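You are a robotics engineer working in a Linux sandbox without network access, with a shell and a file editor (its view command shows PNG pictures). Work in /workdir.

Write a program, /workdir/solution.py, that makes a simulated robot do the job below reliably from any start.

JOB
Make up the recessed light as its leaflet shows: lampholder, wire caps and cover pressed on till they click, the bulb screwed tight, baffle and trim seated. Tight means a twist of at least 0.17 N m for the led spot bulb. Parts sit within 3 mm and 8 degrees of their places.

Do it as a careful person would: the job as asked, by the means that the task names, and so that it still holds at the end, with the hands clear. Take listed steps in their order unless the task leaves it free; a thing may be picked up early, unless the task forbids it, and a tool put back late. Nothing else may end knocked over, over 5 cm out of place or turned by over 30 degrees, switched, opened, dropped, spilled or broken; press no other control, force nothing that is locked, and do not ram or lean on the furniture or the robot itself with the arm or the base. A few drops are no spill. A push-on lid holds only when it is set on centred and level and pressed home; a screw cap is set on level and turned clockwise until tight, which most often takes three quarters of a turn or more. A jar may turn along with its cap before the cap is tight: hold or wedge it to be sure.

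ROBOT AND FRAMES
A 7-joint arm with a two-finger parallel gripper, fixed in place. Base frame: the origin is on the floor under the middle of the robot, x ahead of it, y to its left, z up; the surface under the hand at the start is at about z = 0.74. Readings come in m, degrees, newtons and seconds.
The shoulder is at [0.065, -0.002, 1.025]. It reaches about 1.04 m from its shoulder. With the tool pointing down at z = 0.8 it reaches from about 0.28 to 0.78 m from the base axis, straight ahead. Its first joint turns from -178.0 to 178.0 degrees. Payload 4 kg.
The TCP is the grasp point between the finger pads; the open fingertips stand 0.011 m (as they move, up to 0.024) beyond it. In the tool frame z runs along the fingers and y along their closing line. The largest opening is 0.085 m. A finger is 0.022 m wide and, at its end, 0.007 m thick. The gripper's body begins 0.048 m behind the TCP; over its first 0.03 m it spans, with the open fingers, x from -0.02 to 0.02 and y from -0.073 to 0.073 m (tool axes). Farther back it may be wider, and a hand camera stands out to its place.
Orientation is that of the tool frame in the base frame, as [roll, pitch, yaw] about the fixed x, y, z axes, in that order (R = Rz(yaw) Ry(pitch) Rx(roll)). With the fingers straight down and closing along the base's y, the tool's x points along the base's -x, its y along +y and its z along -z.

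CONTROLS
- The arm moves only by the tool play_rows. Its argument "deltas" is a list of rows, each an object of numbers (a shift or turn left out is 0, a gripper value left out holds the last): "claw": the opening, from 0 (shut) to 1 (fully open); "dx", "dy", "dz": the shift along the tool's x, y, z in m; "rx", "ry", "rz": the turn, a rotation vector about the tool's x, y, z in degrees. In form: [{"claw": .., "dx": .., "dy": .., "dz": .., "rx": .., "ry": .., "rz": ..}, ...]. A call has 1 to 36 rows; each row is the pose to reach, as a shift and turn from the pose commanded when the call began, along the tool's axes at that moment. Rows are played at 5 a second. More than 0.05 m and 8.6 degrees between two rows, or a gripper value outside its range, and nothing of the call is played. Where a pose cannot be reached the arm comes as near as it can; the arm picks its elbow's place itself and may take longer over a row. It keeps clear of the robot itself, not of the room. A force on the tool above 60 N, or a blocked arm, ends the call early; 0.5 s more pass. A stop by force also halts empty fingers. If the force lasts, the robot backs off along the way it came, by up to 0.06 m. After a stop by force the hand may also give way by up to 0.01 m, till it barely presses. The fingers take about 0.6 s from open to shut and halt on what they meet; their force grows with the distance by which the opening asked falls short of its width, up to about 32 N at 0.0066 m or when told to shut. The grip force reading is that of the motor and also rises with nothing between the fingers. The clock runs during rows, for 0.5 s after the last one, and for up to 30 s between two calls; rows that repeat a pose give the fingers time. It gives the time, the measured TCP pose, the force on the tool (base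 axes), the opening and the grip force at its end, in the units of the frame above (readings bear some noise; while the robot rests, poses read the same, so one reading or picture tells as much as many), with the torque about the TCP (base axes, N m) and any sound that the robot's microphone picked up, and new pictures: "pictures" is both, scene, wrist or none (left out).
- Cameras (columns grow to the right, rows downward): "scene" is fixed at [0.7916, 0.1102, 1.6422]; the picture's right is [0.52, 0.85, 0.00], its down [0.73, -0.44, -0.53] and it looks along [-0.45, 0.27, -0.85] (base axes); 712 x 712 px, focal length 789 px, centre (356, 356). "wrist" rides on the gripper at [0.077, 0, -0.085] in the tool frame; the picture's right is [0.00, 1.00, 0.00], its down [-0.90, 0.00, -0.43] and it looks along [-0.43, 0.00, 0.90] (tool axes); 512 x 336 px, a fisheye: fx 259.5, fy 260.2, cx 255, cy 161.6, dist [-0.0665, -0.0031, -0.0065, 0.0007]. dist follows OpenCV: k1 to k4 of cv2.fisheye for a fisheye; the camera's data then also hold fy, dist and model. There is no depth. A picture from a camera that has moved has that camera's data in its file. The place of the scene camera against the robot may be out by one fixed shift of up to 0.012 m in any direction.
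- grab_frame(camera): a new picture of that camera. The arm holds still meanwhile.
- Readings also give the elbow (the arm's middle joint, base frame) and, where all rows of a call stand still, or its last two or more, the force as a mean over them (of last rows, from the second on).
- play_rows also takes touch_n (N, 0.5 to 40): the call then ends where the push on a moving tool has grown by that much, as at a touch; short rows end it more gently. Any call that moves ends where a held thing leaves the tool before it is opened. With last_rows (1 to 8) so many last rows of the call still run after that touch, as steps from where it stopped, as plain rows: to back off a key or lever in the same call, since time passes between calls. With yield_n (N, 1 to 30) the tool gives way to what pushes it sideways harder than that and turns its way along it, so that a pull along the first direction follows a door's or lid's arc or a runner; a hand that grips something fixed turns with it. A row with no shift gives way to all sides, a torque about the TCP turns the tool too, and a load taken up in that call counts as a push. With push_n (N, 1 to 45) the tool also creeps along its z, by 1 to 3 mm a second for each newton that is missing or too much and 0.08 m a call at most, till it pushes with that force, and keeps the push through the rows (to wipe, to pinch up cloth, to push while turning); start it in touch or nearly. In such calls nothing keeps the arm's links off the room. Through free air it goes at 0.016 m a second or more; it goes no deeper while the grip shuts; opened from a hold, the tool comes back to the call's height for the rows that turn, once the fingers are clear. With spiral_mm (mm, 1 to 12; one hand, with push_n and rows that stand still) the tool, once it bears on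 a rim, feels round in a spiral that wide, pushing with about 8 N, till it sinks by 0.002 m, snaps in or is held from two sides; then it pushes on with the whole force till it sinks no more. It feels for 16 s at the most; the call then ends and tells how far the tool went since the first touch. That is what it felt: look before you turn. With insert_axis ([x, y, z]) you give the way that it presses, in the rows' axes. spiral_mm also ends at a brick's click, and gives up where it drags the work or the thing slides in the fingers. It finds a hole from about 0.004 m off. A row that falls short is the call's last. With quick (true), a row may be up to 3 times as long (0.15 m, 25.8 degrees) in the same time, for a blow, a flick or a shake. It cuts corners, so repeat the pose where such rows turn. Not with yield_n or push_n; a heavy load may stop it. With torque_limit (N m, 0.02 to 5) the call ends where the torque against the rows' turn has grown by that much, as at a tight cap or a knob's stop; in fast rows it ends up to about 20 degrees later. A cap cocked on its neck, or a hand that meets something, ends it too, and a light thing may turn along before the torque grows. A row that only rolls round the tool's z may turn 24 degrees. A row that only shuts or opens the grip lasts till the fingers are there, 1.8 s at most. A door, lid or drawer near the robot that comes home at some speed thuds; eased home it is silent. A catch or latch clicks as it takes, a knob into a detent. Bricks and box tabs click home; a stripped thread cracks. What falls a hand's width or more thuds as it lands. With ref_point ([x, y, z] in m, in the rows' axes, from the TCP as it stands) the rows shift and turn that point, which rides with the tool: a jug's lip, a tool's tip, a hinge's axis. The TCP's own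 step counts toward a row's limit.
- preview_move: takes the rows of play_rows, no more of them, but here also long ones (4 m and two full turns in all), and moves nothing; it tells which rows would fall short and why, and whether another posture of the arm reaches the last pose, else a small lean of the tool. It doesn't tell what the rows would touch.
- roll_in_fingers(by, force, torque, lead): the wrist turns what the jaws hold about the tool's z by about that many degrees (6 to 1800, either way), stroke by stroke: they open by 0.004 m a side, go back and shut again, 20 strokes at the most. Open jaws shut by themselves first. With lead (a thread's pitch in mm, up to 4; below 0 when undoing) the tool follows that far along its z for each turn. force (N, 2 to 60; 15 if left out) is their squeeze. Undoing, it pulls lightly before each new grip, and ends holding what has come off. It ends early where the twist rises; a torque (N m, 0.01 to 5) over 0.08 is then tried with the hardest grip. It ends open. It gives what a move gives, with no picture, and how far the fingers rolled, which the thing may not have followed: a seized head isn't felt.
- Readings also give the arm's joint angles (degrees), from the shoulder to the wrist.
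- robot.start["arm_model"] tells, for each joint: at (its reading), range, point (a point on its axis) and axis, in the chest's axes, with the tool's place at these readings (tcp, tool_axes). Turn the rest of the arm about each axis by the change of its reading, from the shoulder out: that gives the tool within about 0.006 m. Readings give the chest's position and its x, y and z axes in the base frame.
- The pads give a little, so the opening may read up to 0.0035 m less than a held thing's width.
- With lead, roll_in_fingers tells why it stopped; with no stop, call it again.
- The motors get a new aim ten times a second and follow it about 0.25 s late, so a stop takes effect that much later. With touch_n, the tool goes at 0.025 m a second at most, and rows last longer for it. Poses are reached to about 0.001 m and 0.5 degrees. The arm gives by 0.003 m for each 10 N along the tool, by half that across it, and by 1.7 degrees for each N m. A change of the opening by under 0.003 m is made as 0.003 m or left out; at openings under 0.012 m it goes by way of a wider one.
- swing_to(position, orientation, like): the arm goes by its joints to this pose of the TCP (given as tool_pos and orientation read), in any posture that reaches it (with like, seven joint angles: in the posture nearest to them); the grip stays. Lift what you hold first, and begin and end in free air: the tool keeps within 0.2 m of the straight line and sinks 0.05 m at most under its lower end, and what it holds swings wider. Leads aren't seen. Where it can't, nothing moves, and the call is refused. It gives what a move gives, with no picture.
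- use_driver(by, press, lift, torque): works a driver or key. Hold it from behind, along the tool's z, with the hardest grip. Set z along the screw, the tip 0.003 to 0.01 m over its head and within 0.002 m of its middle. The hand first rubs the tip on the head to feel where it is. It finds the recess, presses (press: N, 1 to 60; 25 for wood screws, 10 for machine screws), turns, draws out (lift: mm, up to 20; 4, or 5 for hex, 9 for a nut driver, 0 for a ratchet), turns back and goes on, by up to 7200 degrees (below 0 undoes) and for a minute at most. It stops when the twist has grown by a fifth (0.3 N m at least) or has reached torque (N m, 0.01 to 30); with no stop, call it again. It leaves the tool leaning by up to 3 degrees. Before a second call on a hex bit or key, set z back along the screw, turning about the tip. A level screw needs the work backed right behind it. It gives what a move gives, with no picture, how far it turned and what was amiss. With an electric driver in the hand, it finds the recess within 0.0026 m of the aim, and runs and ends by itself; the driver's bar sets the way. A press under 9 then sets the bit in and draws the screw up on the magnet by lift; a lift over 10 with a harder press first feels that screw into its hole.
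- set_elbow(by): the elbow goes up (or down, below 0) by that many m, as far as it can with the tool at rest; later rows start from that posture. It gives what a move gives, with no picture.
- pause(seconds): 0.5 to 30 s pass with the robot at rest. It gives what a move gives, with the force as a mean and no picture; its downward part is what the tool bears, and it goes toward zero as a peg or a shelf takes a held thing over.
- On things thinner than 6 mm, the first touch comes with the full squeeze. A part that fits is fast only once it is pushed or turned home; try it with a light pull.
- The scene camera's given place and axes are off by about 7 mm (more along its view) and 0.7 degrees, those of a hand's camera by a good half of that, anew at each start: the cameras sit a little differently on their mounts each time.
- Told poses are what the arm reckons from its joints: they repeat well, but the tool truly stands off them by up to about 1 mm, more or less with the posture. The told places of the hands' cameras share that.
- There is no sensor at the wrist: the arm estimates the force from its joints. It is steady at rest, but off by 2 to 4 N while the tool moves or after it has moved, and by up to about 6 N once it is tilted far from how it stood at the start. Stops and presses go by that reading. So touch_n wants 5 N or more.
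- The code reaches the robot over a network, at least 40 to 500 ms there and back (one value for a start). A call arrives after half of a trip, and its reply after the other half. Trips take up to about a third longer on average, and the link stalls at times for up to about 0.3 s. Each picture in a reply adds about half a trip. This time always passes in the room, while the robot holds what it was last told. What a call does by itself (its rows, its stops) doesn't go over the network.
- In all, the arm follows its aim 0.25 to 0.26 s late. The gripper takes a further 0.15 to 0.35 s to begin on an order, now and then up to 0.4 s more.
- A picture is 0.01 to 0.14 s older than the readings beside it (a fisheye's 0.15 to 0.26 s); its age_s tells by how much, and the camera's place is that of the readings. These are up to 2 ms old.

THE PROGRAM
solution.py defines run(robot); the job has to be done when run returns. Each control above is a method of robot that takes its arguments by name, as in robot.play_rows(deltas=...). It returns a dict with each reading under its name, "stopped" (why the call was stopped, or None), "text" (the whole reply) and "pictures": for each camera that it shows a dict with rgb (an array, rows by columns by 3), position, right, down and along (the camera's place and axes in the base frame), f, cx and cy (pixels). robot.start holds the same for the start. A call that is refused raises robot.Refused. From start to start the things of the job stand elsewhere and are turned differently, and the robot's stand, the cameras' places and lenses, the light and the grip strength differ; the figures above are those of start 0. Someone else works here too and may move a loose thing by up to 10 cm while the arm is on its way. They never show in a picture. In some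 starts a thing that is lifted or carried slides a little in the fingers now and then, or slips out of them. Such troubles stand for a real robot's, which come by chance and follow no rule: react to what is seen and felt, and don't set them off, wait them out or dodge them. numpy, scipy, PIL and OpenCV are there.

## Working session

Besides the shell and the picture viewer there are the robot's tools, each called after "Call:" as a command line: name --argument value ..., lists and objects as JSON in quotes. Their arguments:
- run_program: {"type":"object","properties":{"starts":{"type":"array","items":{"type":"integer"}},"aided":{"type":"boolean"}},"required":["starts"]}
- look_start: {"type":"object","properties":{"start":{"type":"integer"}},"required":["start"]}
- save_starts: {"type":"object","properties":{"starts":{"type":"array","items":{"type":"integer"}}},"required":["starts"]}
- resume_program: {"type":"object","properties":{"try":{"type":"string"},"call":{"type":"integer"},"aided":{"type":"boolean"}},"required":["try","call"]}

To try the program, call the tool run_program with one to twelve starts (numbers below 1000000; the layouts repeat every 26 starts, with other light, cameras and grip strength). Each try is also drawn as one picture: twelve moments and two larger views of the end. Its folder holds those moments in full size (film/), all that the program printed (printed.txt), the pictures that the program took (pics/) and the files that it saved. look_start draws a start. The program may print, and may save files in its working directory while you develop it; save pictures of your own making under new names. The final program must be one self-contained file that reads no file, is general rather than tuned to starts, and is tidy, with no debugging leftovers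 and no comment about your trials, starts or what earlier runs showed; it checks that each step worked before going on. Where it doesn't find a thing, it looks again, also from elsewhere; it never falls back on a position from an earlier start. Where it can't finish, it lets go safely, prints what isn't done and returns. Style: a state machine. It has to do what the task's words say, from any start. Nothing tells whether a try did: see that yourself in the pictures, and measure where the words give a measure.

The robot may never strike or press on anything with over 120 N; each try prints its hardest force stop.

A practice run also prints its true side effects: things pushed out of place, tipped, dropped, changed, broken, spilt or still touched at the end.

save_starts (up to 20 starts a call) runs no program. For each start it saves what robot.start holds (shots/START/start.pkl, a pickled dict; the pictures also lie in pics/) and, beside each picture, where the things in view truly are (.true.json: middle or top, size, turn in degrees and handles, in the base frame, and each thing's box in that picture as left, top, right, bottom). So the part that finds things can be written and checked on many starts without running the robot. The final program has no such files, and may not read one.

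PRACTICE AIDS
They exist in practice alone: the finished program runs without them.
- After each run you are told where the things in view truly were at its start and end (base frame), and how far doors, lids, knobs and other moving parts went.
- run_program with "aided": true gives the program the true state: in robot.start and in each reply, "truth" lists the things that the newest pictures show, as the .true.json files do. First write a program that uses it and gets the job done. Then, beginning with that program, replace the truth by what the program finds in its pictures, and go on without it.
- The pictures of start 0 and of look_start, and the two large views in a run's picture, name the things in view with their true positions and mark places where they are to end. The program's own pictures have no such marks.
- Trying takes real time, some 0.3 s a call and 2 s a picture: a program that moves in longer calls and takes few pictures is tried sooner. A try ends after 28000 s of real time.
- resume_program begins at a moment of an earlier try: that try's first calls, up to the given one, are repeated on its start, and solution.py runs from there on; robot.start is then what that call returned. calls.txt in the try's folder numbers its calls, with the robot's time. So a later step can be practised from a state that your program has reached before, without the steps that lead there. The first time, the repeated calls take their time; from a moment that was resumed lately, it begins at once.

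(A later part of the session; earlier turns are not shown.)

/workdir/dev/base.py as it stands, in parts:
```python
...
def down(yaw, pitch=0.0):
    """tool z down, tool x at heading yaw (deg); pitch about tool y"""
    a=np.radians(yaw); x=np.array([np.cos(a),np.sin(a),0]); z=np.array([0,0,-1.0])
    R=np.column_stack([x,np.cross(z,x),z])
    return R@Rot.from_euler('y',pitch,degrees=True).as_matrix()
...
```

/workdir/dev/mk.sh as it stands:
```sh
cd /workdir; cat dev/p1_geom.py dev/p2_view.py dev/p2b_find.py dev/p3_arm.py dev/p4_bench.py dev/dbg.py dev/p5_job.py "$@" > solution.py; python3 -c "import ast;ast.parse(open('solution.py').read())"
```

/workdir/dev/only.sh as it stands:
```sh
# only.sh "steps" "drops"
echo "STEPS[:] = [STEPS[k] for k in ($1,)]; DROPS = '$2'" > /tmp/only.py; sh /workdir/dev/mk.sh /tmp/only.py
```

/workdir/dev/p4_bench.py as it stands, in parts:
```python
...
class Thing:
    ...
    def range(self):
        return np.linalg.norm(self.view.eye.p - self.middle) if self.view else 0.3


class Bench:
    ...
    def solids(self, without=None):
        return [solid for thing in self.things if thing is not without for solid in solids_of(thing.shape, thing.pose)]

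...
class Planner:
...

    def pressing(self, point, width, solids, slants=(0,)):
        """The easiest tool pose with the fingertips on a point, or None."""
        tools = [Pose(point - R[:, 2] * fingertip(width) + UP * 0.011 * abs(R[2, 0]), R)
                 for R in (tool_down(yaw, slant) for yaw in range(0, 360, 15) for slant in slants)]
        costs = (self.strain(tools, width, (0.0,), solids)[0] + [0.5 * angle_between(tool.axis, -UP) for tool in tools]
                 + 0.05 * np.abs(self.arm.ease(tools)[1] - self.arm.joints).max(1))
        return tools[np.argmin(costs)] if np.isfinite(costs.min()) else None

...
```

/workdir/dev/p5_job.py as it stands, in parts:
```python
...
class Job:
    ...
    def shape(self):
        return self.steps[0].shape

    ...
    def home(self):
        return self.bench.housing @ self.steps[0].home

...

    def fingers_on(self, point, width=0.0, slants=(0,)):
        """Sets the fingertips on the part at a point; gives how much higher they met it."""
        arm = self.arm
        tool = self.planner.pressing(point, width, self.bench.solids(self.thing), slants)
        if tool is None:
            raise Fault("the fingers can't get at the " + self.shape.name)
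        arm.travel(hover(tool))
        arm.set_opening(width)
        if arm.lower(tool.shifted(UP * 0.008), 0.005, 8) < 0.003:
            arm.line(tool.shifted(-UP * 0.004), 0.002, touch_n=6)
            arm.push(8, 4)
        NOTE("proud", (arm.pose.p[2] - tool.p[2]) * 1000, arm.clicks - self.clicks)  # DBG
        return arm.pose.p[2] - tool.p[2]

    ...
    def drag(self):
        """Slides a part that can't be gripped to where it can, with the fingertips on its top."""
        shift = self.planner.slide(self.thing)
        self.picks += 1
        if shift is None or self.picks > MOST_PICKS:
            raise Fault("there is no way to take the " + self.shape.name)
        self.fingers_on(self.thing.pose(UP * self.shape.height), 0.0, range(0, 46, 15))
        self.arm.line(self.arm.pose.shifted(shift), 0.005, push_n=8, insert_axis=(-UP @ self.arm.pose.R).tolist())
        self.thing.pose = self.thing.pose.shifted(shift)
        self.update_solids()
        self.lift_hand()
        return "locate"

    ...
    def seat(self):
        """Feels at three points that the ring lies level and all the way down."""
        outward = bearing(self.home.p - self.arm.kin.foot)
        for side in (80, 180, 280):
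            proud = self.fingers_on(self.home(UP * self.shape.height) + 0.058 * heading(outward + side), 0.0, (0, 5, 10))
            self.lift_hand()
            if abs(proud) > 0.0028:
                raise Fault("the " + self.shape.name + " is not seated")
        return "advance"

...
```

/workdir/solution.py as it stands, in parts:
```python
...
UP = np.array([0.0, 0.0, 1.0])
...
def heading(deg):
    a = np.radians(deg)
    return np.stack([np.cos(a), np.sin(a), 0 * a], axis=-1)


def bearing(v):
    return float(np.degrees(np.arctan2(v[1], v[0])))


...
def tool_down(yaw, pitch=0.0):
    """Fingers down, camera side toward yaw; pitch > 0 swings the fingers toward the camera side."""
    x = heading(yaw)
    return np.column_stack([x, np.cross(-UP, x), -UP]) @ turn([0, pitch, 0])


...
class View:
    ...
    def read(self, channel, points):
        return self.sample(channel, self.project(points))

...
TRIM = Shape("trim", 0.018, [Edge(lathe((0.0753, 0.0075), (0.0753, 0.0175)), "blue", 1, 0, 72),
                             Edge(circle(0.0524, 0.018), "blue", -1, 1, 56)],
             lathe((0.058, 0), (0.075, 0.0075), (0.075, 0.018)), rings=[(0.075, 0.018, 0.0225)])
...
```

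```bash
cd /workdir; cat dev/p1_geom.py dev/p2b_find.py
```

```text
from collections import namedtuple
from functools import lru_cache
from itertools import permutations, product

import cv2
import numpy as np
from scipy.ndimage import gaussian_filter, gaussian_filter1d
from scipy.sparse import coo_matrix
from scipy.sparse.csgraph import dijkstra
from scipy.spatial import ConvexHull
from scipy.spatial.transform import Rotation

UP = np.array([0.0, 0.0, 1.0])
TABLE = 0.74


# ---------------------------------------------------------------- geometry

def unit(v):
    v = np.asarray(v, float)
    return v / np.maximum(np.linalg.norm(v, axis=-1, keepdims=True), 1e-12)


def heading(deg):
    a = np.radians(deg)
    return np.stack([np.cos(a), np.sin(a), 0 * a], axis=-1)


def bearing(v):
    return float(np.degrees(np.arctan2(v[1], v[0])))


def wrap(deg, period=360.0):
    return (deg + period / 2) % period - period / 2


def at_height(p, z):
    return np.array([p[0], p[1], z])


def turn(rotvec_deg):
    return Rotation.from_rotvec(np.asarray(rotvec_deg, float), degrees=True).as_matrix()


def angle_between(a, b):
    return float(np.degrees(np.arccos(np.clip(unit(a) @ unit(b), -1, 1))))


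def tool_down(yaw, pitch=0.0):
    """Fingers down, camera side toward yaw; pitch > 0 swings the fingers toward the camera side."""
    x = heading(yaw)
    return np.column_stack([x, np.cross(-UP, x), -UP]) @ turn([0, pitch, 0])


class Pose(namedtuple("Pose", "p R")):
    """A place and a rotation; `a @ b` chains two poses, `a(points)` carries points out of a's frame."""

    def __call__(self, points):
        return self.p + np.asarray(points, float) @ self.R.T

    def __matmul__(self, other):
        return Pose(self(other.p), self.R @ other.R)

    def inverse(self):
        return Pose(-self.p @ self.R, self.R.T)

    def shifted(self, shift):
        return Pose(self.p + shift, self.R)

    def turned(self, R, pivot):
        return Pose(pivot + R @ (self.p - pivot), R @ self.R)

    def apart(self, other):
        """Distance in m and angle in degrees."""
        return np.linalg.norm(self.p - other.p), np.degrees(Rotation.from_matrix(self.R.T @ other.R).magnitude())

    @property
    def axis(self):
        return self.R[:, 2]


def level(p, yaw=0.0):
    return Pose(np.asarray(p, float), turn(UP * yaw))


class Kinematics:
    """The arm's joint chain, for choosing poses and postures that it can hold."""

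    def __init__(self, start):
        model = start["arm_model"]
        chest, axes = np.array(start["chest position"]), np.array(start["chest axes"]).T
        self.rest = np.array(model["at"])
        self.range = np.array(model["range"])
        self.points = chest + np.array(model["point"]) @ axes.T
        self.axes = unit(np.array(model["axis"]) @ axes.T)
        self.tcp = chest + axes @ np.array(model["tcp"])
        self.tool = axes @ np.array(model["tool_axes"]).T
        self.foot = at_height(self.points[0], 0.0)

    def forward(self, q):
        """Tool poses, joint points and joint axes for a batch of postures."""
        R = np.tile(np.eye(3), (len(q), 1, 1))
        t = np.zeros((len(q), 3))
        points, axes = [], []
        for j, (point, axis) in enumerate(zip(self.points, self.axes)):
            points.append(R @ point + t)
            axes.append(R @ axis)
            a = np.radians(q[:, j] - self.rest[j])[:, None, None]
            K = np.cross(np.eye(3), axis)
            R = R @ (np.eye(3) + np.sin(a) * K + (1 - np.cos(a)) * (K @ K))
            t = points[-1] - R @ point
        return R @ self.tcp + t, R @ self.tool, np.stack(points, 1), np.stack(axes, 1)

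    def descend(self, q, p, R, steps, elbow_up):
        """Damped least squares from the postures q; gives the postures and whether they arrive."""
        q = q.copy()
        for step in range(steps + 1):
            tcp, tool, points, axes = self.forward(q)
            twist = Rotation.from_matrix(R @ tool.transpose(0, 2, 1)).as_rotvec()
            error = np.hstack([p - tcp, 0.3 * twist])
            if step == steps:
                return q, np.linalg.norm(error, axis=1) < 0.002
            J = np.concatenate([np.cross(axes, tcp[:, None] - points), 0.3 * axes], 2).transpose(0, 2, 1)
            if elbow_up:
                J[:, :, 2] = 0
            Jt = J.transpose(0, 2, 1)
            dq = np.degrees(Jt @ np.linalg.solve(J @ Jt + 2e-4 * np.eye(6), error[..., None]))[..., 0]
            q += dq / np.maximum(1, np.abs(dq).max(1, keepdims=True) / 25)

    def postures(self, p, R):
        """The best elbow-up posture for each pose, and its margin in degrees (below 0: out of reach)."""
        p, R = np.reshape(p, (-1, 3)), np.reshape(R, (-1, 3, 3))
        wrist = p - 0.31 * R[:, :, 2] - self.foot
        reach, rise = np.hypot(wrist[:, 0], wrist[:, 1]), wrist[:, 2] - self.points[1, 2]
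        upper, fore = (np.linalg.norm(self.points[k + 2] - self.points[k]) for k in (1, 3))
        span = np.hypot(reach, rise)
        bend = np.arccos(np.clip((span ** 2 - upper ** 2 - fore ** 2) / (2 * upper * fore), -1, 0.99))
        lean = np.arctan2(reach, rise) - np.arctan2(fore * np.sin(bend), upper + fore * np.cos(bend))
        swivel = np.arctan2(wrist[:, 1], wrist[:, 0]) + np.arcsin(np.minimum(0.02 / reach, 1))
        q = np.degrees(np.column_stack([swivel, lean, 0 * lean, bend, np.zeros((len(p), 3))]))
        straight = self.forward(q)[1]
        a, b, c = Rotation.from_matrix(straight.transpose(0, 2, 1) @ R).as_euler("ZYZ", degrees=True).T
        both = np.vstack([np.column_stack([q[:, :4], -a + flip, sign * -b, -c + flip])
                          for flip, sign in ((0, 1), (180, -1))])
        both, arrived = self.descend(both, np.vstack([p, p]), np.vstack([R, R]), 7, True)
        both = wrap(both)
        margin = np.where(arrived, self.margin(both), -99.0)
        best = np.argmax((np.minimum(margin, 20) + 5 * (both[:, 5] > 0)).reshape(2, -1), axis=0)
        pick = best * len(p) + np.arange(len(p))
        return both[pick], margin[pick]

    def margin(self, q):
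        """Degrees left to the nearest joint limit or straight wrist."""
        limits = np.minimum(q - self.range[:, 0], self.range[:, 1] - q).min(1)
        return np.minimum(limits, np.abs(q[:, 5]))


# ---------------------------------------------------------------- finding things in one picture

class Plan:
    """A picture redrawn as seen from straight above, true to scale at one height over a floor."""

    STEP = 0.002

    def __init__(self, view, height, floor=TABLE):
        eye, z = view.eye.p, floor + height
        half = np.clip(1.1 * (eye[2] - z), 0.1, 0.42)
        span = np.arange(-half, half, self.STEP)
        x, y = np.meshgrid(eye[0] + span, eye[1] + span)
        self.view, self.floor, self.points = view, floor, np.stack([x, y, 0 * x + z], axis=-1)
        self.pixels = view.project(self.points)
        coarse = view.shows(self.points[::3, ::3]).astype(np.uint8)
        self.seen = cv2.resize(coarse, x.shape, interpolation=cv2.INTER_NEAREST) > 0

    def channel(self, name):
        return self.view.sample(name, self.pixels)

    def offsets(self, radius):
        span = np.arange(-int(radius / self.STEP) - 2, int(radius / self.STEP) + 3) * self.STEP
        return np.meshgrid(span, span)

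    def mean(self, image, inner, outer):
        """The mean of an image over a ring round each point."""
        r = np.hypot(*self.offsets(outer))
        ring = (r >= inner) & (r <= outer)
        return cv2.filter2D((image * self.seen).astype(np.float32), -1, ring / ring.sum())

    def round_edge(self, name, radius, inside):
        """The share of a circle round each point that is an edge, with the channel higher or lower inside."""
        image = cv2.GaussianBlur(np.log(self.channel(name) + 0.1), (0, 0), 0.8)
        gy, gx = np.gradient(image)
        weight = self.seen / (np.hypot(gx, gy) + 0.02)
        dx, dy = self.offsets(radius)
        r = np.maximum(np.hypot(dx, dy), 1e-6)
        ring = np.exp(-0.5 * ((r - radius) / self.STEP) ** 2)
        ring *= -inside / ring.sum() / r
        return sum(cv2.filter2D((g * weight).astype(np.float32), -1, ring * d) for g, d in ((gx, dx), (gy, dy)))

    def peaks(self, score, least, count, apart=0.02):
        score, found = np.where(self.seen, score, 0), []
        while len(found) < count and score.max() > least:
            point = self.points.reshape(-1, 3)[np.argmax(score)]
            found.append(at_height(point, self.floor))
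            score[np.linalg.norm(self.points - point, axis=-1) < apart] = 0
        return found


def best_fit(shape, guesses, views, quick=(6,), keep=3, **options):
    """The best of several guesses: each is tried quickly, the best few fully."""
    if len(guesses) > keep:
        tried = [fit(shape, guess, views, **{**options, "reaches": quick}) for guess in guesses]
        guesses = [f.pose for f in sorted(tried, key=lambda f: -f.quality)[:keep]]
    return max((fit(shape, guess, views, **options) for guess in guesses), key=lambda f: f.quality)


def resting(shape, spot, R):
    """A part in an attitude, with its middle over a spot and its lowest point at the spot's height."""
    pose = Pose(spot - R @ shape.middle, R)
    return pose.shifted(UP * (spot[2] - pose(shape.hull)[:, 2].min()))


def lying(shape, spot, yaw, rise=0.0):
    """A part on its side at a spot, its top end toward yaw and raised by `rise` degrees."""
    return resting(shape, spot, turn(UP * yaw) @ turn([0, 90 - rise, 0]))


def reversed_ends(shape, pose):
    return pose.turned(turn(pose.R[:, 1] * 180), pose(shape.middle))


def median_of(view, channel, points):
    seen = view.shows(points, 0.0)
    return float(np.median(view.read(channel, points)[seen])) if seen.any() else np.nan


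def find_housing(view):
    plan = Plan(view, CAN_TOP)
    dark = plan.channel("red") < 0.62
    score = plan.round_edge("light", CAN_BORE, -1) * plan.mean(dark, 0, 0.055) * plan.mean(dark, 0, 0.02)
    fits = []
    for centre in plan.peaks(score, 0.15, 2):
        guesses = [level(centre, yaw) for yaw in range(0, 360, 4)]
        box = rectangle(0.8 * BOX_HX, 0.9 * BOX_HY, BOX_TOP, BOX_AT)
        box = np.vstack([box, (box + box.mean(0)) / 2])
        light = [view.read("red", g(box)).mean() + 1 - view.shows(g(box)).mean() for g in guesses]
        fits.append(best_fit(HOUSING, [guesses[k] for k in np.argsort(light)[:8]], [view]))
    return fits


def find_stand(view, floor):
    plan = Plan(view, STAND.height, floor)
    score = plan.round_edge("red", 0.0138, -1) * plan.mean(plan.channel("yellow") > 0.06, 0.016, 0.027)
    fits = [best_fit(STAND, [level(p, yaw) for yaw in range(0, 90, 15)], [view]) for p in plan.peaks(score, 0.25, 2)]
    return [f for f in fits if median_of(view, "red", f.pose(circle(0.008, STAND.height))) < 0.65]


def find_trim(view, floor):
    plan = Plan(view, TRIM.height, floor)
    score = plan.round_edge("blue", 0.075, 1) + plan.round_edge("blue", 0.0525, -1)
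    fits = [fit(TRIM, level(p), [view]) for p in plan.peaks(score, 0.5, 2)]
    return [f for f in fits if median_of(view, "blue", f.pose(circle(0.064, TRIM.height))) > 1.05]


def find_baffle(view, floor):
    plan = Plan(view, 0.015, floor)
    light = plan.channel("red")
    score = plan.mean(light < 0.4, 0.04, 0.062) * plan.mean(light > 0.45, 0, 0.022)
    return [fit(BAFFLE, level(p), [view], reaches=(12, 6, 3, 2)) for p in plan.peaks(score, 0.4, 1)]


def white_blobs(view, floor, inner, outer):
    plan = Plan(view, outer / 1.5, floor)
    white = (plan.channel("blue") > 1.12) & (plan.channel("warm") < -0.15)
    return plan.peaks(plan.mean(white, 0, inner) - plan.mean(white, outer, outer + 0.012), 0.35, 3, 0.035)


def find_holder(view, floor):
    plan = Plan(view, HOLDER.height, floor)
    score = plan.round_edge("blue", 0.019, 1) + plan.round_edge("blue", 0.0134, -1)
    fits = [fit(HOLDER, level(p), [view]) for p in plan.peaks(score, 0.5, 3)]
    fits = [f for f in fits if median_of(view, "blue", f.pose(circle(0.0165, HOLDER.height))) > 1.05]
    if not any(f.quality > 0.85 for f in fits):
        for p in white_blobs(view, floor, 0.015, 0.029):
            guesses = [lying(HOLDER, p, yaw) for yaw in range(0, 360, 30)] + [reversed_ends(HOLDER, level(p))]
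            fits.append(best_fit(HOLDER, guesses, [view]))
    return fits


def find_bulb(view, floor):
    fits = []
    for p in white_blobs(view, floor, 0.02, 0.036):
        guesses = [lying(BULB, p - 0.008 * heading(yaw), yaw, BULB_RISE) for yaw in range(0, 360, 20)]
        fits.append(best_fit(BULB, guesses + [reversed_ends(BULB, level(p))], [view], reaches=(10, 6, 3, 2)))
    return fits


def orangeness(view, middle, radius=0.003, share=50):
    """How deep an orange a circle round a place shows, in all but `share` percent of it at the most."""
    points = middle + circle(radius, 0)
    return np.percentile(view.read("orange", points) / (view.read("red", points) + 0.01), share)


def cap_coloured(view, pose):
    """Whether a place is deep orange and most of what lies round it is not."""
    middle = pose(CAP.middle)
    return orangeness(view, middle) > 0.44 and orangeness(view, middle, 0.019, 62) < 0.25


def find_caps(view, floor):
    plan = Plan(view, 0.008, floor)
    red = plan.channel("red")
    orange = (plan.channel("orange") > 0.4 * red) & (plan.channel("yellow") < 0.48 * red) & (red > 0.4)
    score = plan.mean(orange, 0, 0.007) - 2 * plan.mean(orange, 0.017, 0.026)
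    fits = [best_fit(CAP, [lying(CAP, p, yaw) for yaw in (0, 45, 90, 135)] + [level(p)], [view], reaches=(4, 2, 2))
            for p in plan.peaks(score, 0.4, 6, 0.014)]
    return [f for f in fits if cap_coloured(view, f.pose)]


def cap_sense(view, pose):
    """Above 0 where the picture shows the cap's closed end at the pose's top, below 0 where at its bottom.

    A dark groove runs round the cap nearer its closed end, and the open end has a dark hole."""
    eye = pose.inverse()(view.eye.p) - CAP.middle
    end_on, sense = unit(eye)[2], 0.0
    if abs(end_on) < 0.8:
        along = np.arange(0.002, 0.0171, 0.00025)
        side = 0.007 * heading(bearing(eye) + np.linspace(-50, 50, 30))
        light = view.read("red", pose(side[:, None] + along[:, None] * UP)).mean(0)
        dip = (np.roll(light, 8) + np.roll(light, -8)) / 2 / light - 1
        sense += dip[np.abs(along - 0.0125) < 0.0011].max() - dip[np.abs(along - 0.0065) < 0.0011].max()
    if abs(end_on) > 0.5:
        face = np.vstack([circle(r, CAP.height * (end_on > 0), 16) for r in (0.001, 0.002, 0.003, 0.004)])
        light = view.read("red", pose(face))
        spot = 1 - np.percentile(light, 5) / np.percentile(light, 80)
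        sense -= np.sign(end_on) * np.clip(spot - 0.17, -0.08, 0.15)
    return sense


def holder_sense(view, pose):
    """Above 0 where the picture shows the lampholder's bore at the pose's top, below 0 where at its bottom."""
    end_on = unit(pose.inverse()(view.eye.p) - HOLDER.middle)[2]
    if abs(end_on) < 0.5:
        return 0.0
    inner, rim = (np.median(view.read("blue", pose(circle(r, HOLDER.height * (end_on > 0))))) for r in (0.0105, 0.016))
    return np.sign(end_on) * np.clip(0.85 - inner / rim, -0.1, 0.3)


def cover_sense(view, pose):
    """Above 0 where the picture shows the cover's yellow label at the pose's top, below 0 where at its bottom."""
    end_on = unit(pose.inverse()(view.eye.p) - COVER.middle)[2]
    label = pose(np.mgrid[-0.008:0.008:5j, -0.018:0.018:9j, 0:1].reshape(3, -1).T + UP * COVER.height * (end_on > 0))
    return np.sign(end_on) * (np.mean(view.read("yellow", label) > 0.3) - 0.2) * view.shows(label).mean()


SENSES = {CAP: cap_sense, HOLDER: holder_sense, COVER: cover_sense}


def find_cover(view, floor):
    plan = Plan(view, COVER.height, floor)
    score = plan.mean(plan.channel("yellow") > 0.4, 0, 0.016) * plan.mean(plan.channel("warm") < -0.03, 0.021, 0.029)
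    fits = [best_fit(COVER, [level(p, yaw) for yaw in range(0, 180, 12)], [view]) for p in plan.peaks(score, 0.12, 2)]
    if not any(f.quality > 0.7 for f in fits):
        dark = plan.channel("red") < 0.75
        for p in plan.peaks(plan.mean(dark, 0, 0.05) - 1.5 * plan.mean(dark, 0.068, 0.08), 0.3, 2, 0.05):
            found = best_fit(COVER, [reversed_ends(COVER, level(p, yaw)) for yaw in range(0, 180, 15)], [view], (10, 6))
            if found.quality > 0.8 and view.read("red", found.pose(0.8 * COVER.hull)).max() < 0.8:
                fits.append(found)
    return fits


FINDERS = {STAND: find_stand, HOLDER: find_holder, BULB: find_bulb, CAP: find_caps,
           COVER: find_cover, BAFFLE: find_baffle, TRIM: find_trim}


def tinted(shape, view, points):
    """Which points show the colour of a white, black or orange part."""
    if shape is BAFFLE:
        return view.read("red", points) < 0.28
    if shape is CAP:
        return view.read("orange", points) > 0.4 * view.read("red", points)
    face = (view.read("yellow", points) > 0.2) & (view.read("light", points) > 1.05) & (shape is BULB)
    return face | ((view.read("blue", points) > 0.95) & (view.read("warm", points) < -0.12))


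def blob_guesses(shape, views, spot):
    """A small part, turned every way, at the places round a spot where several views show its colour."""
    step = shape.radius / 4
    span, heights = np.arange(-0.14, 0.14, step), np.arange(TABLE, TABLE + 0.13, step)
    cells = np.stack(np.meshgrid(spot[0] + span, spot[1] + span, heights), axis=-1)
    votes = np.mean([tinted(shape, view, cells.reshape(-1, len(heights), 3)) for view in views], axis=0)
    score, core = gaussian_filter((votes ** 3).reshape(cells.shape[:3]), 2.0, mode="constant"), shape.edges[0].points.mean(0)
    turns = [turn(heading(side) * tilt) for tilt in range(30, 180, 30) for side in range(0, 360, 30)]
    for _ in range(shape.count + 1):
        centre = cells.reshape(-1, 3)[np.argmax(score)]
        yield from (Pose(centre - R @ core, R) for R in turns if score.max() > 0.3)
        score[np.linalg.norm(cells - centre, axis=-1) < 2.2 * shape.radius] = 0


def leaning_guesses(shape, housing, home):
    """A ring that lies askew in the can's mouth, or stands on its edge and leans on the can."""
    for side, tilt in product(range(0, 360, 30), (10, 20, 30, 42)):
        yield home.turned(turn(heading(side) * tilt), home(shape.middle) + UP * 0.055).shifted(UP * 0.0002 * tilt)
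    for out, height, tilt in ((0.083, 0.067, 64), (0.092, 0.065, 60), (0.073, 0.08, 56)):
        for side, twist in product(range(0, 360, 10), (-14, 0, 14)):
            R = turn(heading(side + twist + 90) * tilt)
            yield Pose(housing.p + out * heading(side) + height * UP - R @ shape.middle, R)


def find_anywhere(shape, views, spot, home, housing, taken):
    """A part that may lean or lie on top of other things, from several views; it is at none of the `taken` places."""
    guesses = [home, home.shifted(UP * 0.01)] + [found.pose for height in np.arange(0, 0.11, 0.02)
                                                 for found in FINDERS[shape](views[0], TABLE + height)]
    guesses += [pose.turned(turn(heading(side) * 22), pose(shape.middle)) for pose in guesses for side in range(0, 360, 60)]
    if shape is not COVER:
        guesses += leaning_guesses(shape, housing, home) if shape in (BAFFLE, TRIM) else blob_guesses(shape, views, spot)
    outer = shape.edges[0].points
    inner = 0.85 * outer + 0.15 * outer.mean(0)

    def rated(guess, reaches):
        pose, quality = fit(shape, guess, views, LEANING, reaches=reaches)
        if shape is not COVER:
            quality *= min(1.0, 1.5 * np.mean([tinted(shape, view, pose(inner)) for view in views]))
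        middle = pose(shape.middle)
        rays = [unit(view.eye.p - middle) for view in views if view.shows(middle[None])[0]]
        if len(rays) < 2 or pose(shape.hull)[:, 2].min() < TABLE - 0.006:
            return Fit(pose, 0.0)
        return Fit(pose, quality * all(np.linalg.norm(np.cross(p - middle, rays), axis=1).max() > 0.012 for p in taken))

    tried = sorted((rated(guess, (20, 12, 6)) for guess in guesses), key=lambda found: -found.quality)
    return max((rated(found.pose, (8, 5, 3, 2)) for found in tried[:12]), key=lambda found: found.quality)


def find_leaflet(views, housing):
    """The leaflet's pose: where its lower part is grey paper and the strip round it is wood."""
    xs, zs = np.linspace(-0.195, 0.195, 9), (0.012, 0.03, 0.06)
    paper = np.array([[x, 0.008 * LEAFLET_SLOPE, 0.008] for x in xs]
                     + [[x, z * LEAFLET_SLOPE, z] for x in (-0.2, 0.2) for z in zs])
    wood = np.array([[x, -0.008, 0] for x in xs] + [[x, z * LEAFLET_SLOPE, z] for x in (-0.225, 0.225) for z in zs])
    x, y = np.meshgrid(np.arange(-0.3, 0.35, 0.01), np.arange(0.12, 0.4, 0.007))
    shifts = np.stack([x, y, 0 * x], axis=-1).reshape(-1, 1, 3)
    best = (-np.inf, None)
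    for yaw in range(-21, 22, 3):
        score = 0
        for points, sign in ((paper, -1), (wood, 1)):
            world = housing(shifts + level([0, 0, 0], yaw)(points))
            for view in views:
                pixels = view.project(world)
                warmth = view.sample("warm", pixels) / (view.sample("light", pixels) + 0.1)
                inside = (pixels[..., 1] > 0) & (pixels[..., 1] < view.centre[1] + 30)
                score = score + sign * (np.clip(warmth + 0.16, -0.1, 0.1) * inside).sum(1)
        if score.max() > best[0]:
            best = (score.max(), housing @ level(shifts[np.argmax(score), 0], yaw))
    return best[1]
```

```bash
cd /workdir; ls runs | grep 039; d=$(ls -d runs/039*124*); grep -n "====" $d/log.txt | sed -n 18,70p | tr '\n' ';' | cut -c1-1500; echo; n=$(grep -n "==== trim seat" $d/log.txt | head -1 | cut -d: -f1); sed -n "$((n-22)),$((n+36))p" $d/log.txt | cut -c1-210
```

```text
039_start122
039_start123
039_start124
039_start125
039_start126
039_start127
039_start128
039_start129
119:==== trim measure;127:==== trim plan;129:==== trim pick;139:==== trim carry;149:==== trim set_down;155:==== trim locate;159:==== trim measure;164:==== trim plan;166:==== trim pick;171:==== trim locate;175:==== trim measure;180:==== trim plan;182:==== trim pick;191:==== trim carry;196:==== trim insert;205:==== trim seat;222:==== trim recover;224:==== trim examine;233:==== trim measure;238:==== trim plan;240:==== trim pick;249:==== trim carry;256:==== trim insert;265:==== trim seat;275:==== trim recover;276:==== trim examine;285:==== trim measure;290:==== trim plan;292:==== trim pick;301:==== trim carry;306:==== trim insert;316:==== trim seat;325:==== trim recover;327:==== trim examine;336:==== trim measure;341:==== trim plan;343:==== trim pick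;352:==== trim carry;357:==== trim insert;366:==== trim seat;390:==== trim advance;391:==== end retreat;393:==== end report;

t: 246.9 | p: [0.1132 0.5341 0.8107] | o: [179.7 0.4 74.9] | force: [-0.9 0.2 0.8] | torque: [-0.06 0.13 0.06] | width: 0.0853 | q: [62.9 52.2 -39.7 83.8 36.8 57.9 -36.9]
## pic v031_trim_pick.pkl
## pre q 0.8947 [-0.5514  0.7672  0.    ] true-est [-0.6 -0.1  0. ] tilt 0/0.0 dyaw -144
t: 248.8 | p: [0.1131 0.5343 0.8111] | o: [179.7 0.3 74.8] | force: [-0.9 0.2 0.8] | torque: [-0.06 0.13 0.07] | width: 0.0384 | q: [62.9 52.1 -39.7 83.8 36.7 57.9 -37.0]
t: 251.6 | p: [0.1126 0.5334 0.7669] | o: [179.8 -0.1 74.8] | force: [0.3 -0.6 0.2] | torque: [0.01 0.26 0.11] | width: 0.0384 | q: [64.1 55.3 -36.9 86.1 39.2 51.9 -39.0]
t: 253.6 | p: [0.1127 0.5335 0.7673] | o: [179.8 -0.1 75.3] | force: [0.6 -1.3 2.3] | torque: [0.15 0.28 0.06] | width: 0.0225 | q: [64.0 55.3 -37.0 86.1 39.3 51.9 -38.6]
## pic v032_trim_pick.pkl
## grip q 0.7778 moved [0.     0.0197 0.5784] 0.0000 true-est [-0.1 -0.   0.2] tilt 0/0.2 dyaw 142
==== trim carry
## way 17 0.1190
t: 259.0 | p: [0.3145 0.4907 0.8852] | o: [-179.9 0.0 44.7] | force: [-2.5 1.1 -0.3] | torque: [-0.08 -0.11 -0.11] | width: 0.0225 | q: [43.3 46.4 -36.9 76.3 28.3 66.4 -38.1]
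## pic v033_trim_carry.pkl
## grip q 0.7625 moved [-0.      0.1121  0.0398] 0.0000 true-est [ 0.2 -0.3 -0. ] tilt 0/0.1 dyaw 141
==== trim insert
t: 260.7 | p: [0.3145 0.49 0.8759] | o: [-179.9 0.0 44.7] | force: [0.3 1.4 -0.6] | torque: [-0.19 0.25 -0.02] | width: 0.0225 | q: [43.4 47.0 -36.5 77.1 28.6 65.1 -38.4]
t: 263.9 | p: [0.3149 0.4912 0.864] | o: [-179.9 0.0 44.7] | force: [-1.3 0.0 0.4] | torque: [-0.04 0.11 -0.09] | width: 0.0225 | q: [43.6 47.9 -36.0 77.6 29.0 63.7 -38.7] | stopped in row 12: TOUCH
t: 265.4 | p: [0.3149 0.4914 0.864] | o: [-179.9 -0.1 44.7] | force: [-1.6 -1.0 5.3] | torque: [-0.1 0.17 -0.07] | width: 0.0225 | q: [43.6 47.9 -35.9 77.6 29.0 63.6 -38.7]
## landed -0.1884
t: 267.3 | p: [0.3149 0.4916 0.864] | o: [-179.9 -0.1 44.7] | force: [-1.6 -0.5 5.1] | torque: [-0.08 0.16 -0.08] | width: 0.0225 | q: [43.6 47.9 -35.9 77.7 29.0 63.6 -38.7]
## pushed -0.1884
t: 268.9 | p: [0.3149 0.4915 0.864] | o: [-179.9 0.0 44.7] | force: [-1.1 0.4 0.2] | torque: [-0.02 0.14 -0.1] | width: 0.0323 | q: [43.7 47.9 -35.9 77.6 28.9 63.7 -38.7]
t: 270.9 | p: [0.3142 0.4909 0.9053] | o: [-179.9 0.0 44.7] | force: [-0.5 -2.0 -0.5] | torque: [0.38 0.22 -0.16] | width: 0.0323 | q: [43.5 45.0 -36.8 74.7 26.9 68.9 -37.1]
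==== trim seat
t: 272.9 | p: [0.2196 0.5669 0.9235] | o: [179.9 -0.1 15.1] | force: [-2.4 -1.0 0.0] | torque: [0.22 -0.04 -0.1] | width: 0.0323 | q: [61.4 46.6 -28.1 63.7 21.0 74.3 -72.3]
t: 274.2 | p: [0.2201 0.5666 0.9236] | o: [180.0 -0.1 15.1] | force: [-2.4 -0.9 0.0] | torque: [0.22 -0.02 -0.1] | width: 0.0 | q: [61.3 46.6 -28.1 63.7 21.0 74.3 -72.2]
t: 276.8 | p: [0.2203 0.5669 0.8869] | o: [179.9 -0.1 15.1] | force: [-2.6 0.5 2.6] | torque: [-0.03 -0.2 0.06] | width: 0.0 | q: [60.6 48.9 -28.9 66.9 23.0 69.6 -73.9]
t: 278.9 | p: [0.22 0.5668 0.8783] | o: [180.0 -0.1 15.1] | force: [-3.0 -1.7 5.8] | torque: [0.09 -0.11 0.12] | width: 0.0 | q: [60.6 49.3 -28.6 67.7 23.2 68.3 -74.0]
t: 280.5 | p: [0.22 0.5668 0.8783] | o: [180.0 -0.1 15.1] | force: [-3.2 -2.7 8.9] | torque: [0.05 -0.08 0.14] | width: 0.0 | q: [60.6 49.4 -28.6 67.7 23.1 68.3 -74.0]
## proud -0.7000 0
t: 282.4 | p: [0.2199 0.5663 0.9187] | o: [180.0 -0.1 15.1] | force: [-0.7 1.0 0.1] | torque: [0.09 0.15 -0.13] | width: 0.0 | q: [60.8 47.0 -28.9 64.3 21.8 73.7 -72.8]
t: 283.6 | p: [0.2201 0.5669 0.9233] | o: [180.0 -0.1 15.1] | force: [-0.6 -1.5 -0.6] | torque: [0.38 0.08 -0.14] | width: 0.0 | q: [60.9 46.8 -28.9 63.6 21.6 74.5 -72.6]
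t: 285.5 | p: [0.2485 0.4819 0.9239] | o: [-179.8 0.1 -0.2] | force: [-1.0 0.0 1.1] | torque: [-0.03 0.2 0.07] | width: 0.0 | q: [53.0 36.9 -26.4 81.8 16.9 65.1 -82.1]
t: 286.5 | p: [0.2483 0.4822 0.9237] | o: [-179.8 0.1 -0.2] | force: [-1.0 0.1 1.2] | torque: [-0.04 0.19 0.08] | width: 0.0 | q: [53.1 36.9 -26.4 81.7 16.9 65.1 -82.1]
t: 289.0 | p: [0.2489 0.4825 0.8869] | o: [179.7 0.2 -0.2] | force: [-1.6 -0.7 1.1] | torque: [0.13 0.02 0.1] | width: 0.0 | q: [53.0 40.0 -26.6 84.0 19.2 60.9 -83.9]
t: 291.2 | p: [0.2487 0.4828 0.878] | o: [-179.9 0.1 0.3] | force: [-1.6 -1.5 3.1] | torque: [0.25 -0.04 0.01] | width: 0.0 | q: [52.9 40.3 -26.5 85.2 19.5 58.9 -83.7] | stopped in row 7: TOUCH
t: 292.8 | p: [0.2487 0.4822 0.8716] | o: [-179.9 0.1 0.3] | force: [-2.0 -0.4 1.2] | torque: [0.08 0.02 0.05] | width: 0.0 | q: [53.0 40.8 -26.2 85.7 19.7 58.1 -83.9]
## proud -7.4000 0
t: 294.7 | p: [0.2484 0.4824 0.9175] | o: [-179.8 0.1 0.3] | force: [-1.4 1.9 -0.1] | torque: [-0.21 -0.1 -0.19] | width: 0.0 | q: [52.7 37.5 -27.1 82.2 17.7 64.4 -82.3]
## !! FAULT the trim is not seated
==== trim recover
t: 295.8 | p: [0.2489 0.4821 0.9287] | o: [-179.8 0.1 0.3] | force: [-1.5 1.5 -0.2] | torque: [-0.21 -0.05 -0.14] | width: 0.0 | q: [52.6 36.8 -27.2 81.2 17.3 66.0 -81.9]
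==== trim examine
t: 297.6 | p: [0.249 0.4822 0.9288] | o: [-179.8 0.1 0.3] | force: [-1.5 1.5 -0.1] | torque: [-0.22 -0.05 -0.13] | width: 0.0853 | q: [52.6 36.8 -27.2 81.1 17.3 66.1 -81.9]
t: 299.4 | p: [0.2125 0.5159 0.941] | o: [-180.0 -12.1 20.1] | force: [0.6 -0.7 0.0] | torque: [0.25 0.39 -0.06] | width: 0.0853 | q: [63.1 34.5 -27.0 84.1 29.4 62.3 -78.5]
## pic v034_trim_examine.pkl
t: 303.2 | p: [0.2813 0.5179 0.9501] | o: [-180.0 14.9 -60.1] | force: [-2.7 -0.6 0.7] | torque: [-0.04 -0.35 -0.24] | width: 0.0853 | q: [49.1 34.9 -18.1 79.9 -2.5 58.3 -122.3]
## pic v035_trim_examine.pkl
t: 306.3 | p: [0.1788 0.5692 0.9235] | o: [-179.7 -24.9 -20.2] | force: [-1.1 0.9 2.2] | torque: [-0.04 0.36 -0.01] | width: 0.0853 | q: [85.6 49.0 -10.6 60.0 31.1 83.2 -120.3]
## pic v036_trim_examine.pkl
## !! examined 0.9260 [-0.0007  0.0032  0.1092] true-est [-1.4  0.7  0.8] tilt 11/10.3 dyaw -172
==== trim measure
## located [0.2723 0.5407 0.8403] 0.9260 true-est [-1.4  0.7  0.8] tilt 11/10.3 dyaw -172
t: 320.3 | p: [0.2688 0.5455 0.9658] | o: [179.8 14.9 -59.9] | force: [-2.3 1.2 1.2] | torque: [-0.21 -0.18 -0.12] | width: 0.0853 | q: [52.3 36.6 -18.1 73.6 -1.6 62.5 -125.4]
## pic v037_trim_measure.pkl
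## measured 0.9595 0.9677 sense  true-est [-1.6  1.   0.8] tilt 11/10.3 dyaw -172
==== trim plan
## move True 1.1996 0.1021 tool [0.3258 0.5054 0.8666] [ 0.0903  0.1545 -0.9839] w 0.0225 0.0080 0.0050 to [0.2697 0.5365 0.837 ] [0. 0. 1.]
==== trim pick
t: 325.6 | p: [0.325 0.5053 0.9113] | o: [179.9 -10.5 61.0] | force: [-2.1 -1.4 -0.4] | torque: [0.28 -0.04 -0.01] | width: 0.0853 | q: [39.5 41.4 -40.5 83.5 33.4 56.0 -26.3]
```

```bash
cd /workdir; d=$(ls -d runs/039*124*); sed -n "238,366p" $d/log.txt | grep -E "^(##|====)" | grep -v "## pic" | cut -c1-190
```

```text
==== trim plan
## move True 1.1996 0.1021 tool [0.3258 0.5054 0.8666] [ 0.0903  0.1545 -0.9839] w 0.0225 0.0080 0.0050 to [0.2697 0.5365 0.837 ] [0. 0. 1.]
==== trim pick
## pre q 0.9558 [-0.4843  1.0407  0.    ] true-est [-1.1 -0.1  0.8] tilt 11/10.3 dyaw -172
## grip q 0.6375 moved [-0.      0.4262 -0.6003] 0.0000 true-est [-0.3  0.8  0.7] tilt 11/10.0 dyaw 127
==== trim carry
## way 4 0.1190
## grip q 0.5250 moved [0.     0.1407 0.6777] 0.0000 true-est [0.1 1.  0.1] tilt 1/0.2 dyaw 128
## swung q 0.9518 0.0028 1.4842
## swung q 0.9518 0.0028 1.4842
==== trim insert
## landed 0.4510
## pushed 0.4625
==== trim seat
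## proud 3.7000 0
## !! FAULT the trim is not seated
==== trim recover
==== trim examine
## !! examined 0.8907 [-0.0007  0.0043  0.1094] true-est [-1.2  1.   0.6] tilt 9/8.4 dyaw 170
==== trim measure
## located [0.273  0.5411 0.8404] 0.8907 true-est [-1.2  1.   0.6] tilt 9/8.4 dyaw 170
## measured 0.8750 0.9315 sense  true-est [-1.6  1.3  0.6] tilt 9/8.4 dyaw 170
==== trim plan
## move True 1.2572 0.3048 tool [0.3269 0.5065 0.8673] [ 0.0812  0.1208 -0.9894] w 0.0225 0.0080 0.0050 to [0.2697 0.5365 0.837 ] [0. 0. 1.]
==== trim pick
## pre q 0.9912 [-0.4549  0.9455  0.    ] true-est [-1.2  0.4  0.6] tilt 9/8.4 dyaw 170
## grip q 0.6875 moved [-0.      0.4916 -0.6293] 0.0000 true-est [0.2 1.3 0.5] tilt 10/8.4 dyaw 110
==== trim carry
## way 4 0.1190
## grip q 0.7125 moved [-0.     -0.1823  0.1537] 0.0000 true-est [0.5 0.7 0.2] tilt 1/0.1 dyaw 110
==== trim insert
## landed 2.9427
## pushed 2.2996
==== trim seat
## proud 3.6000 0
## !! FAULT the trim is not seated
==== trim recover
==== trim examine
## !! examined 0.9373 [0.0001 0.0019 0.1092] true-est [-1.1  1.2  0.8] tilt 5/4.5 dyaw -147
==== trim measure
## located [0.2715 0.5383 0.8402] 0.9373 true-est [-1.1  1.2  0.8] tilt 5/4.5 dyaw -147
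## measured 0.9357 0.9357 sense  true-est [-1.4  1.6  0.8] tilt 5/4.5 dyaw -147
==== trim plan
## move True 0.7630 0.2016 tool [0.3162 0.4918 0.866 ] [ 0.0486  0.0613 -0.9969] w 0.0225 0.0080 0.0050 to [0.2697 0.5365 0.837 ] [0. 0. 1.]
==== trim pick
## pre q 0.9298 [-0.6923  1.0606  0.    ] true-est [-0.7  0.5  0.8] tilt 5/4.5 dyaw -147
## grip q 0.7375 moved [-0.      0.7356 -3.2228] 0.0000 true-est [0.2 0.  1.9] tilt 5/4.5 dyaw 123
==== trim carry
## way 3 0.1190
## grip q 0.7625 moved [-0.     0.551  0.415] 0.0000 true-est [0.4 0.2 2.3] tilt 2/0.1 dyaw 123
==== trim insert
## landed 0.3489
## pushed 0.3494
==== trim seat
```

```bash
cd /workdir; grep -h "FAULT" runs/03[0-9]*/log.txt | sed 's/at \[.*//; s/: .*//' | sort | uniq -c | sort -rn; grep -l "not seated" runs/03[0-9]*/log.txt; ls runs | cut -d_ -f1 | uniq -c | tail -14
```

```text
     78 ## !! FAULT test drop 
     33 ## !! FAULT there is no way to take the wire cap
     24 ## !! FAULT there is no way to take the lampholder
     16 ## !! FAULT there is no way to take the trim
     13 ## !! FAULT there is no way to take the bulb
      7 ## !! FAULT the fingers can't get at the baffle
      6 ## !! FAULT the wire cap slipped out of the fingers
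      5 ## !! FAULT the cover slipped out of the fingers
      4 ## !! FAULT the fingers did not take the wire cap
      3 ## !! FAULT the trim was not found
      3 ## !! FAULT the trim is not seated
      3 ## !! FAULT the bulb was not found
      3 ## !! FAULT the baffle was not found
      3 ## !! FAULT the arm found no way to a pose
      2 ## !! FAULT the wire cap was not found
      2 ## !! FAULT a swing was stopped
      1 ## !! FAULT the wire cap did not click home
      1 ## !! FAULT the trim slipped out of the fingers
      1 ## !! FAULT the lampholder slipped out of the fingers
      1 ## !! FAULT the lampholder has turned too far in the fingers
      1 ## !! FAULT the fingers met something beside the bulb
      1 ## !! FAULT the fingers did not take the bulb
      1 ## !! FAULT the cover did not click home
      1 ## !! FAULT the bulb slipped out of the fingers
      1 ## !! FAULT a move was stopped
runs/039_start124/log.txt
      1 026
      4 027
     12 028
      1 029
      1 030
      1 031
      3 032
     12 033
      6 034
      8 035
      8 036
     12 037
     10 038
      8 039
```

```bash
cd /workdir; python3 - <<'E'
import re
p='dev/p4_bench.py'; s=open(p).read()
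s=s.replace('''    def pressing(self, point, width, solids, slants=(0,)):''','''    def pressing(self, point, width, solids, slants=(0,), yaws=range(0, 360, 15)):''')
s=s.replace('''(tool_down(yaw, slant) for yaw in range(0, 360, 15) for slant in slants)]''','''(tool_down(yaw, slant) for yaw in yaws for slant in slants)]''')
open(p,'w').write(s)
p='dev/p5_job.py'; s=open(p).read()
s=s.replace('''    def fingers_on(self, point, width=0.0, slants=(0,)):''','''    def fingers_on(self, point, width=0.0, **options):''')
s=s.replace('''self.bench.solids(self.thing), slants)''','''self.bench.solids(self.thing), **options)''')
s=s.replace('''self.thing.pose(UP * self.shape.height), 0.0, range(0, 46, 15))''','''self.thing.pose(UP * self.shape.height), slants=range(0, 46, 15))''')
s=s.replace('''        """Feels at three points that the ring lies level and all the way down."""
        outward = bearing(self.home.p - self.arm.kin.foot)
        for side in (80, 180, 280):
            proud = self.fingers_on(self.home(UP * self.shape.height) + 0.058 * heading(outward + side), 0.0, (0, 5, 10))
''','''        """Feels at three points that the ring lies level and all the way down.

        The fingertips lie along the ring and inside what bears it, so that they can't tip it."""
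        radius = 0.0515 if self.shape is TRIM else 0.058
        for side in bearing(self.home.p - self.arm.kin.foot) + np.array([80, 180, 280]):
            proud = self.fingers_on(self.home(UP * self.shape.height + radius * UP * 0) + radius * heading(side), slants=(0, 5, 10),
                                    yaws=[side + along + off for along in (-90, 90) for off in (-10, 0, 10)])
'''.replace(" + radius * UP * 0",""))
open(p,'w').write(s)
E
sh dev/only.sh 5 cover; grep -n "radius \* heading" -A2 solution.py | tail -5
```

```text
270-
--
2008:            proud = self.fingers_on(self.home(UP * self.shape.height) + radius * heading(side), slants=(0, 5, 10),
2009-                                    yaws=[side + along + off for along in (-90, 90) for off in (-10, 0, 10)])
2010-            self.lift_hand()
```

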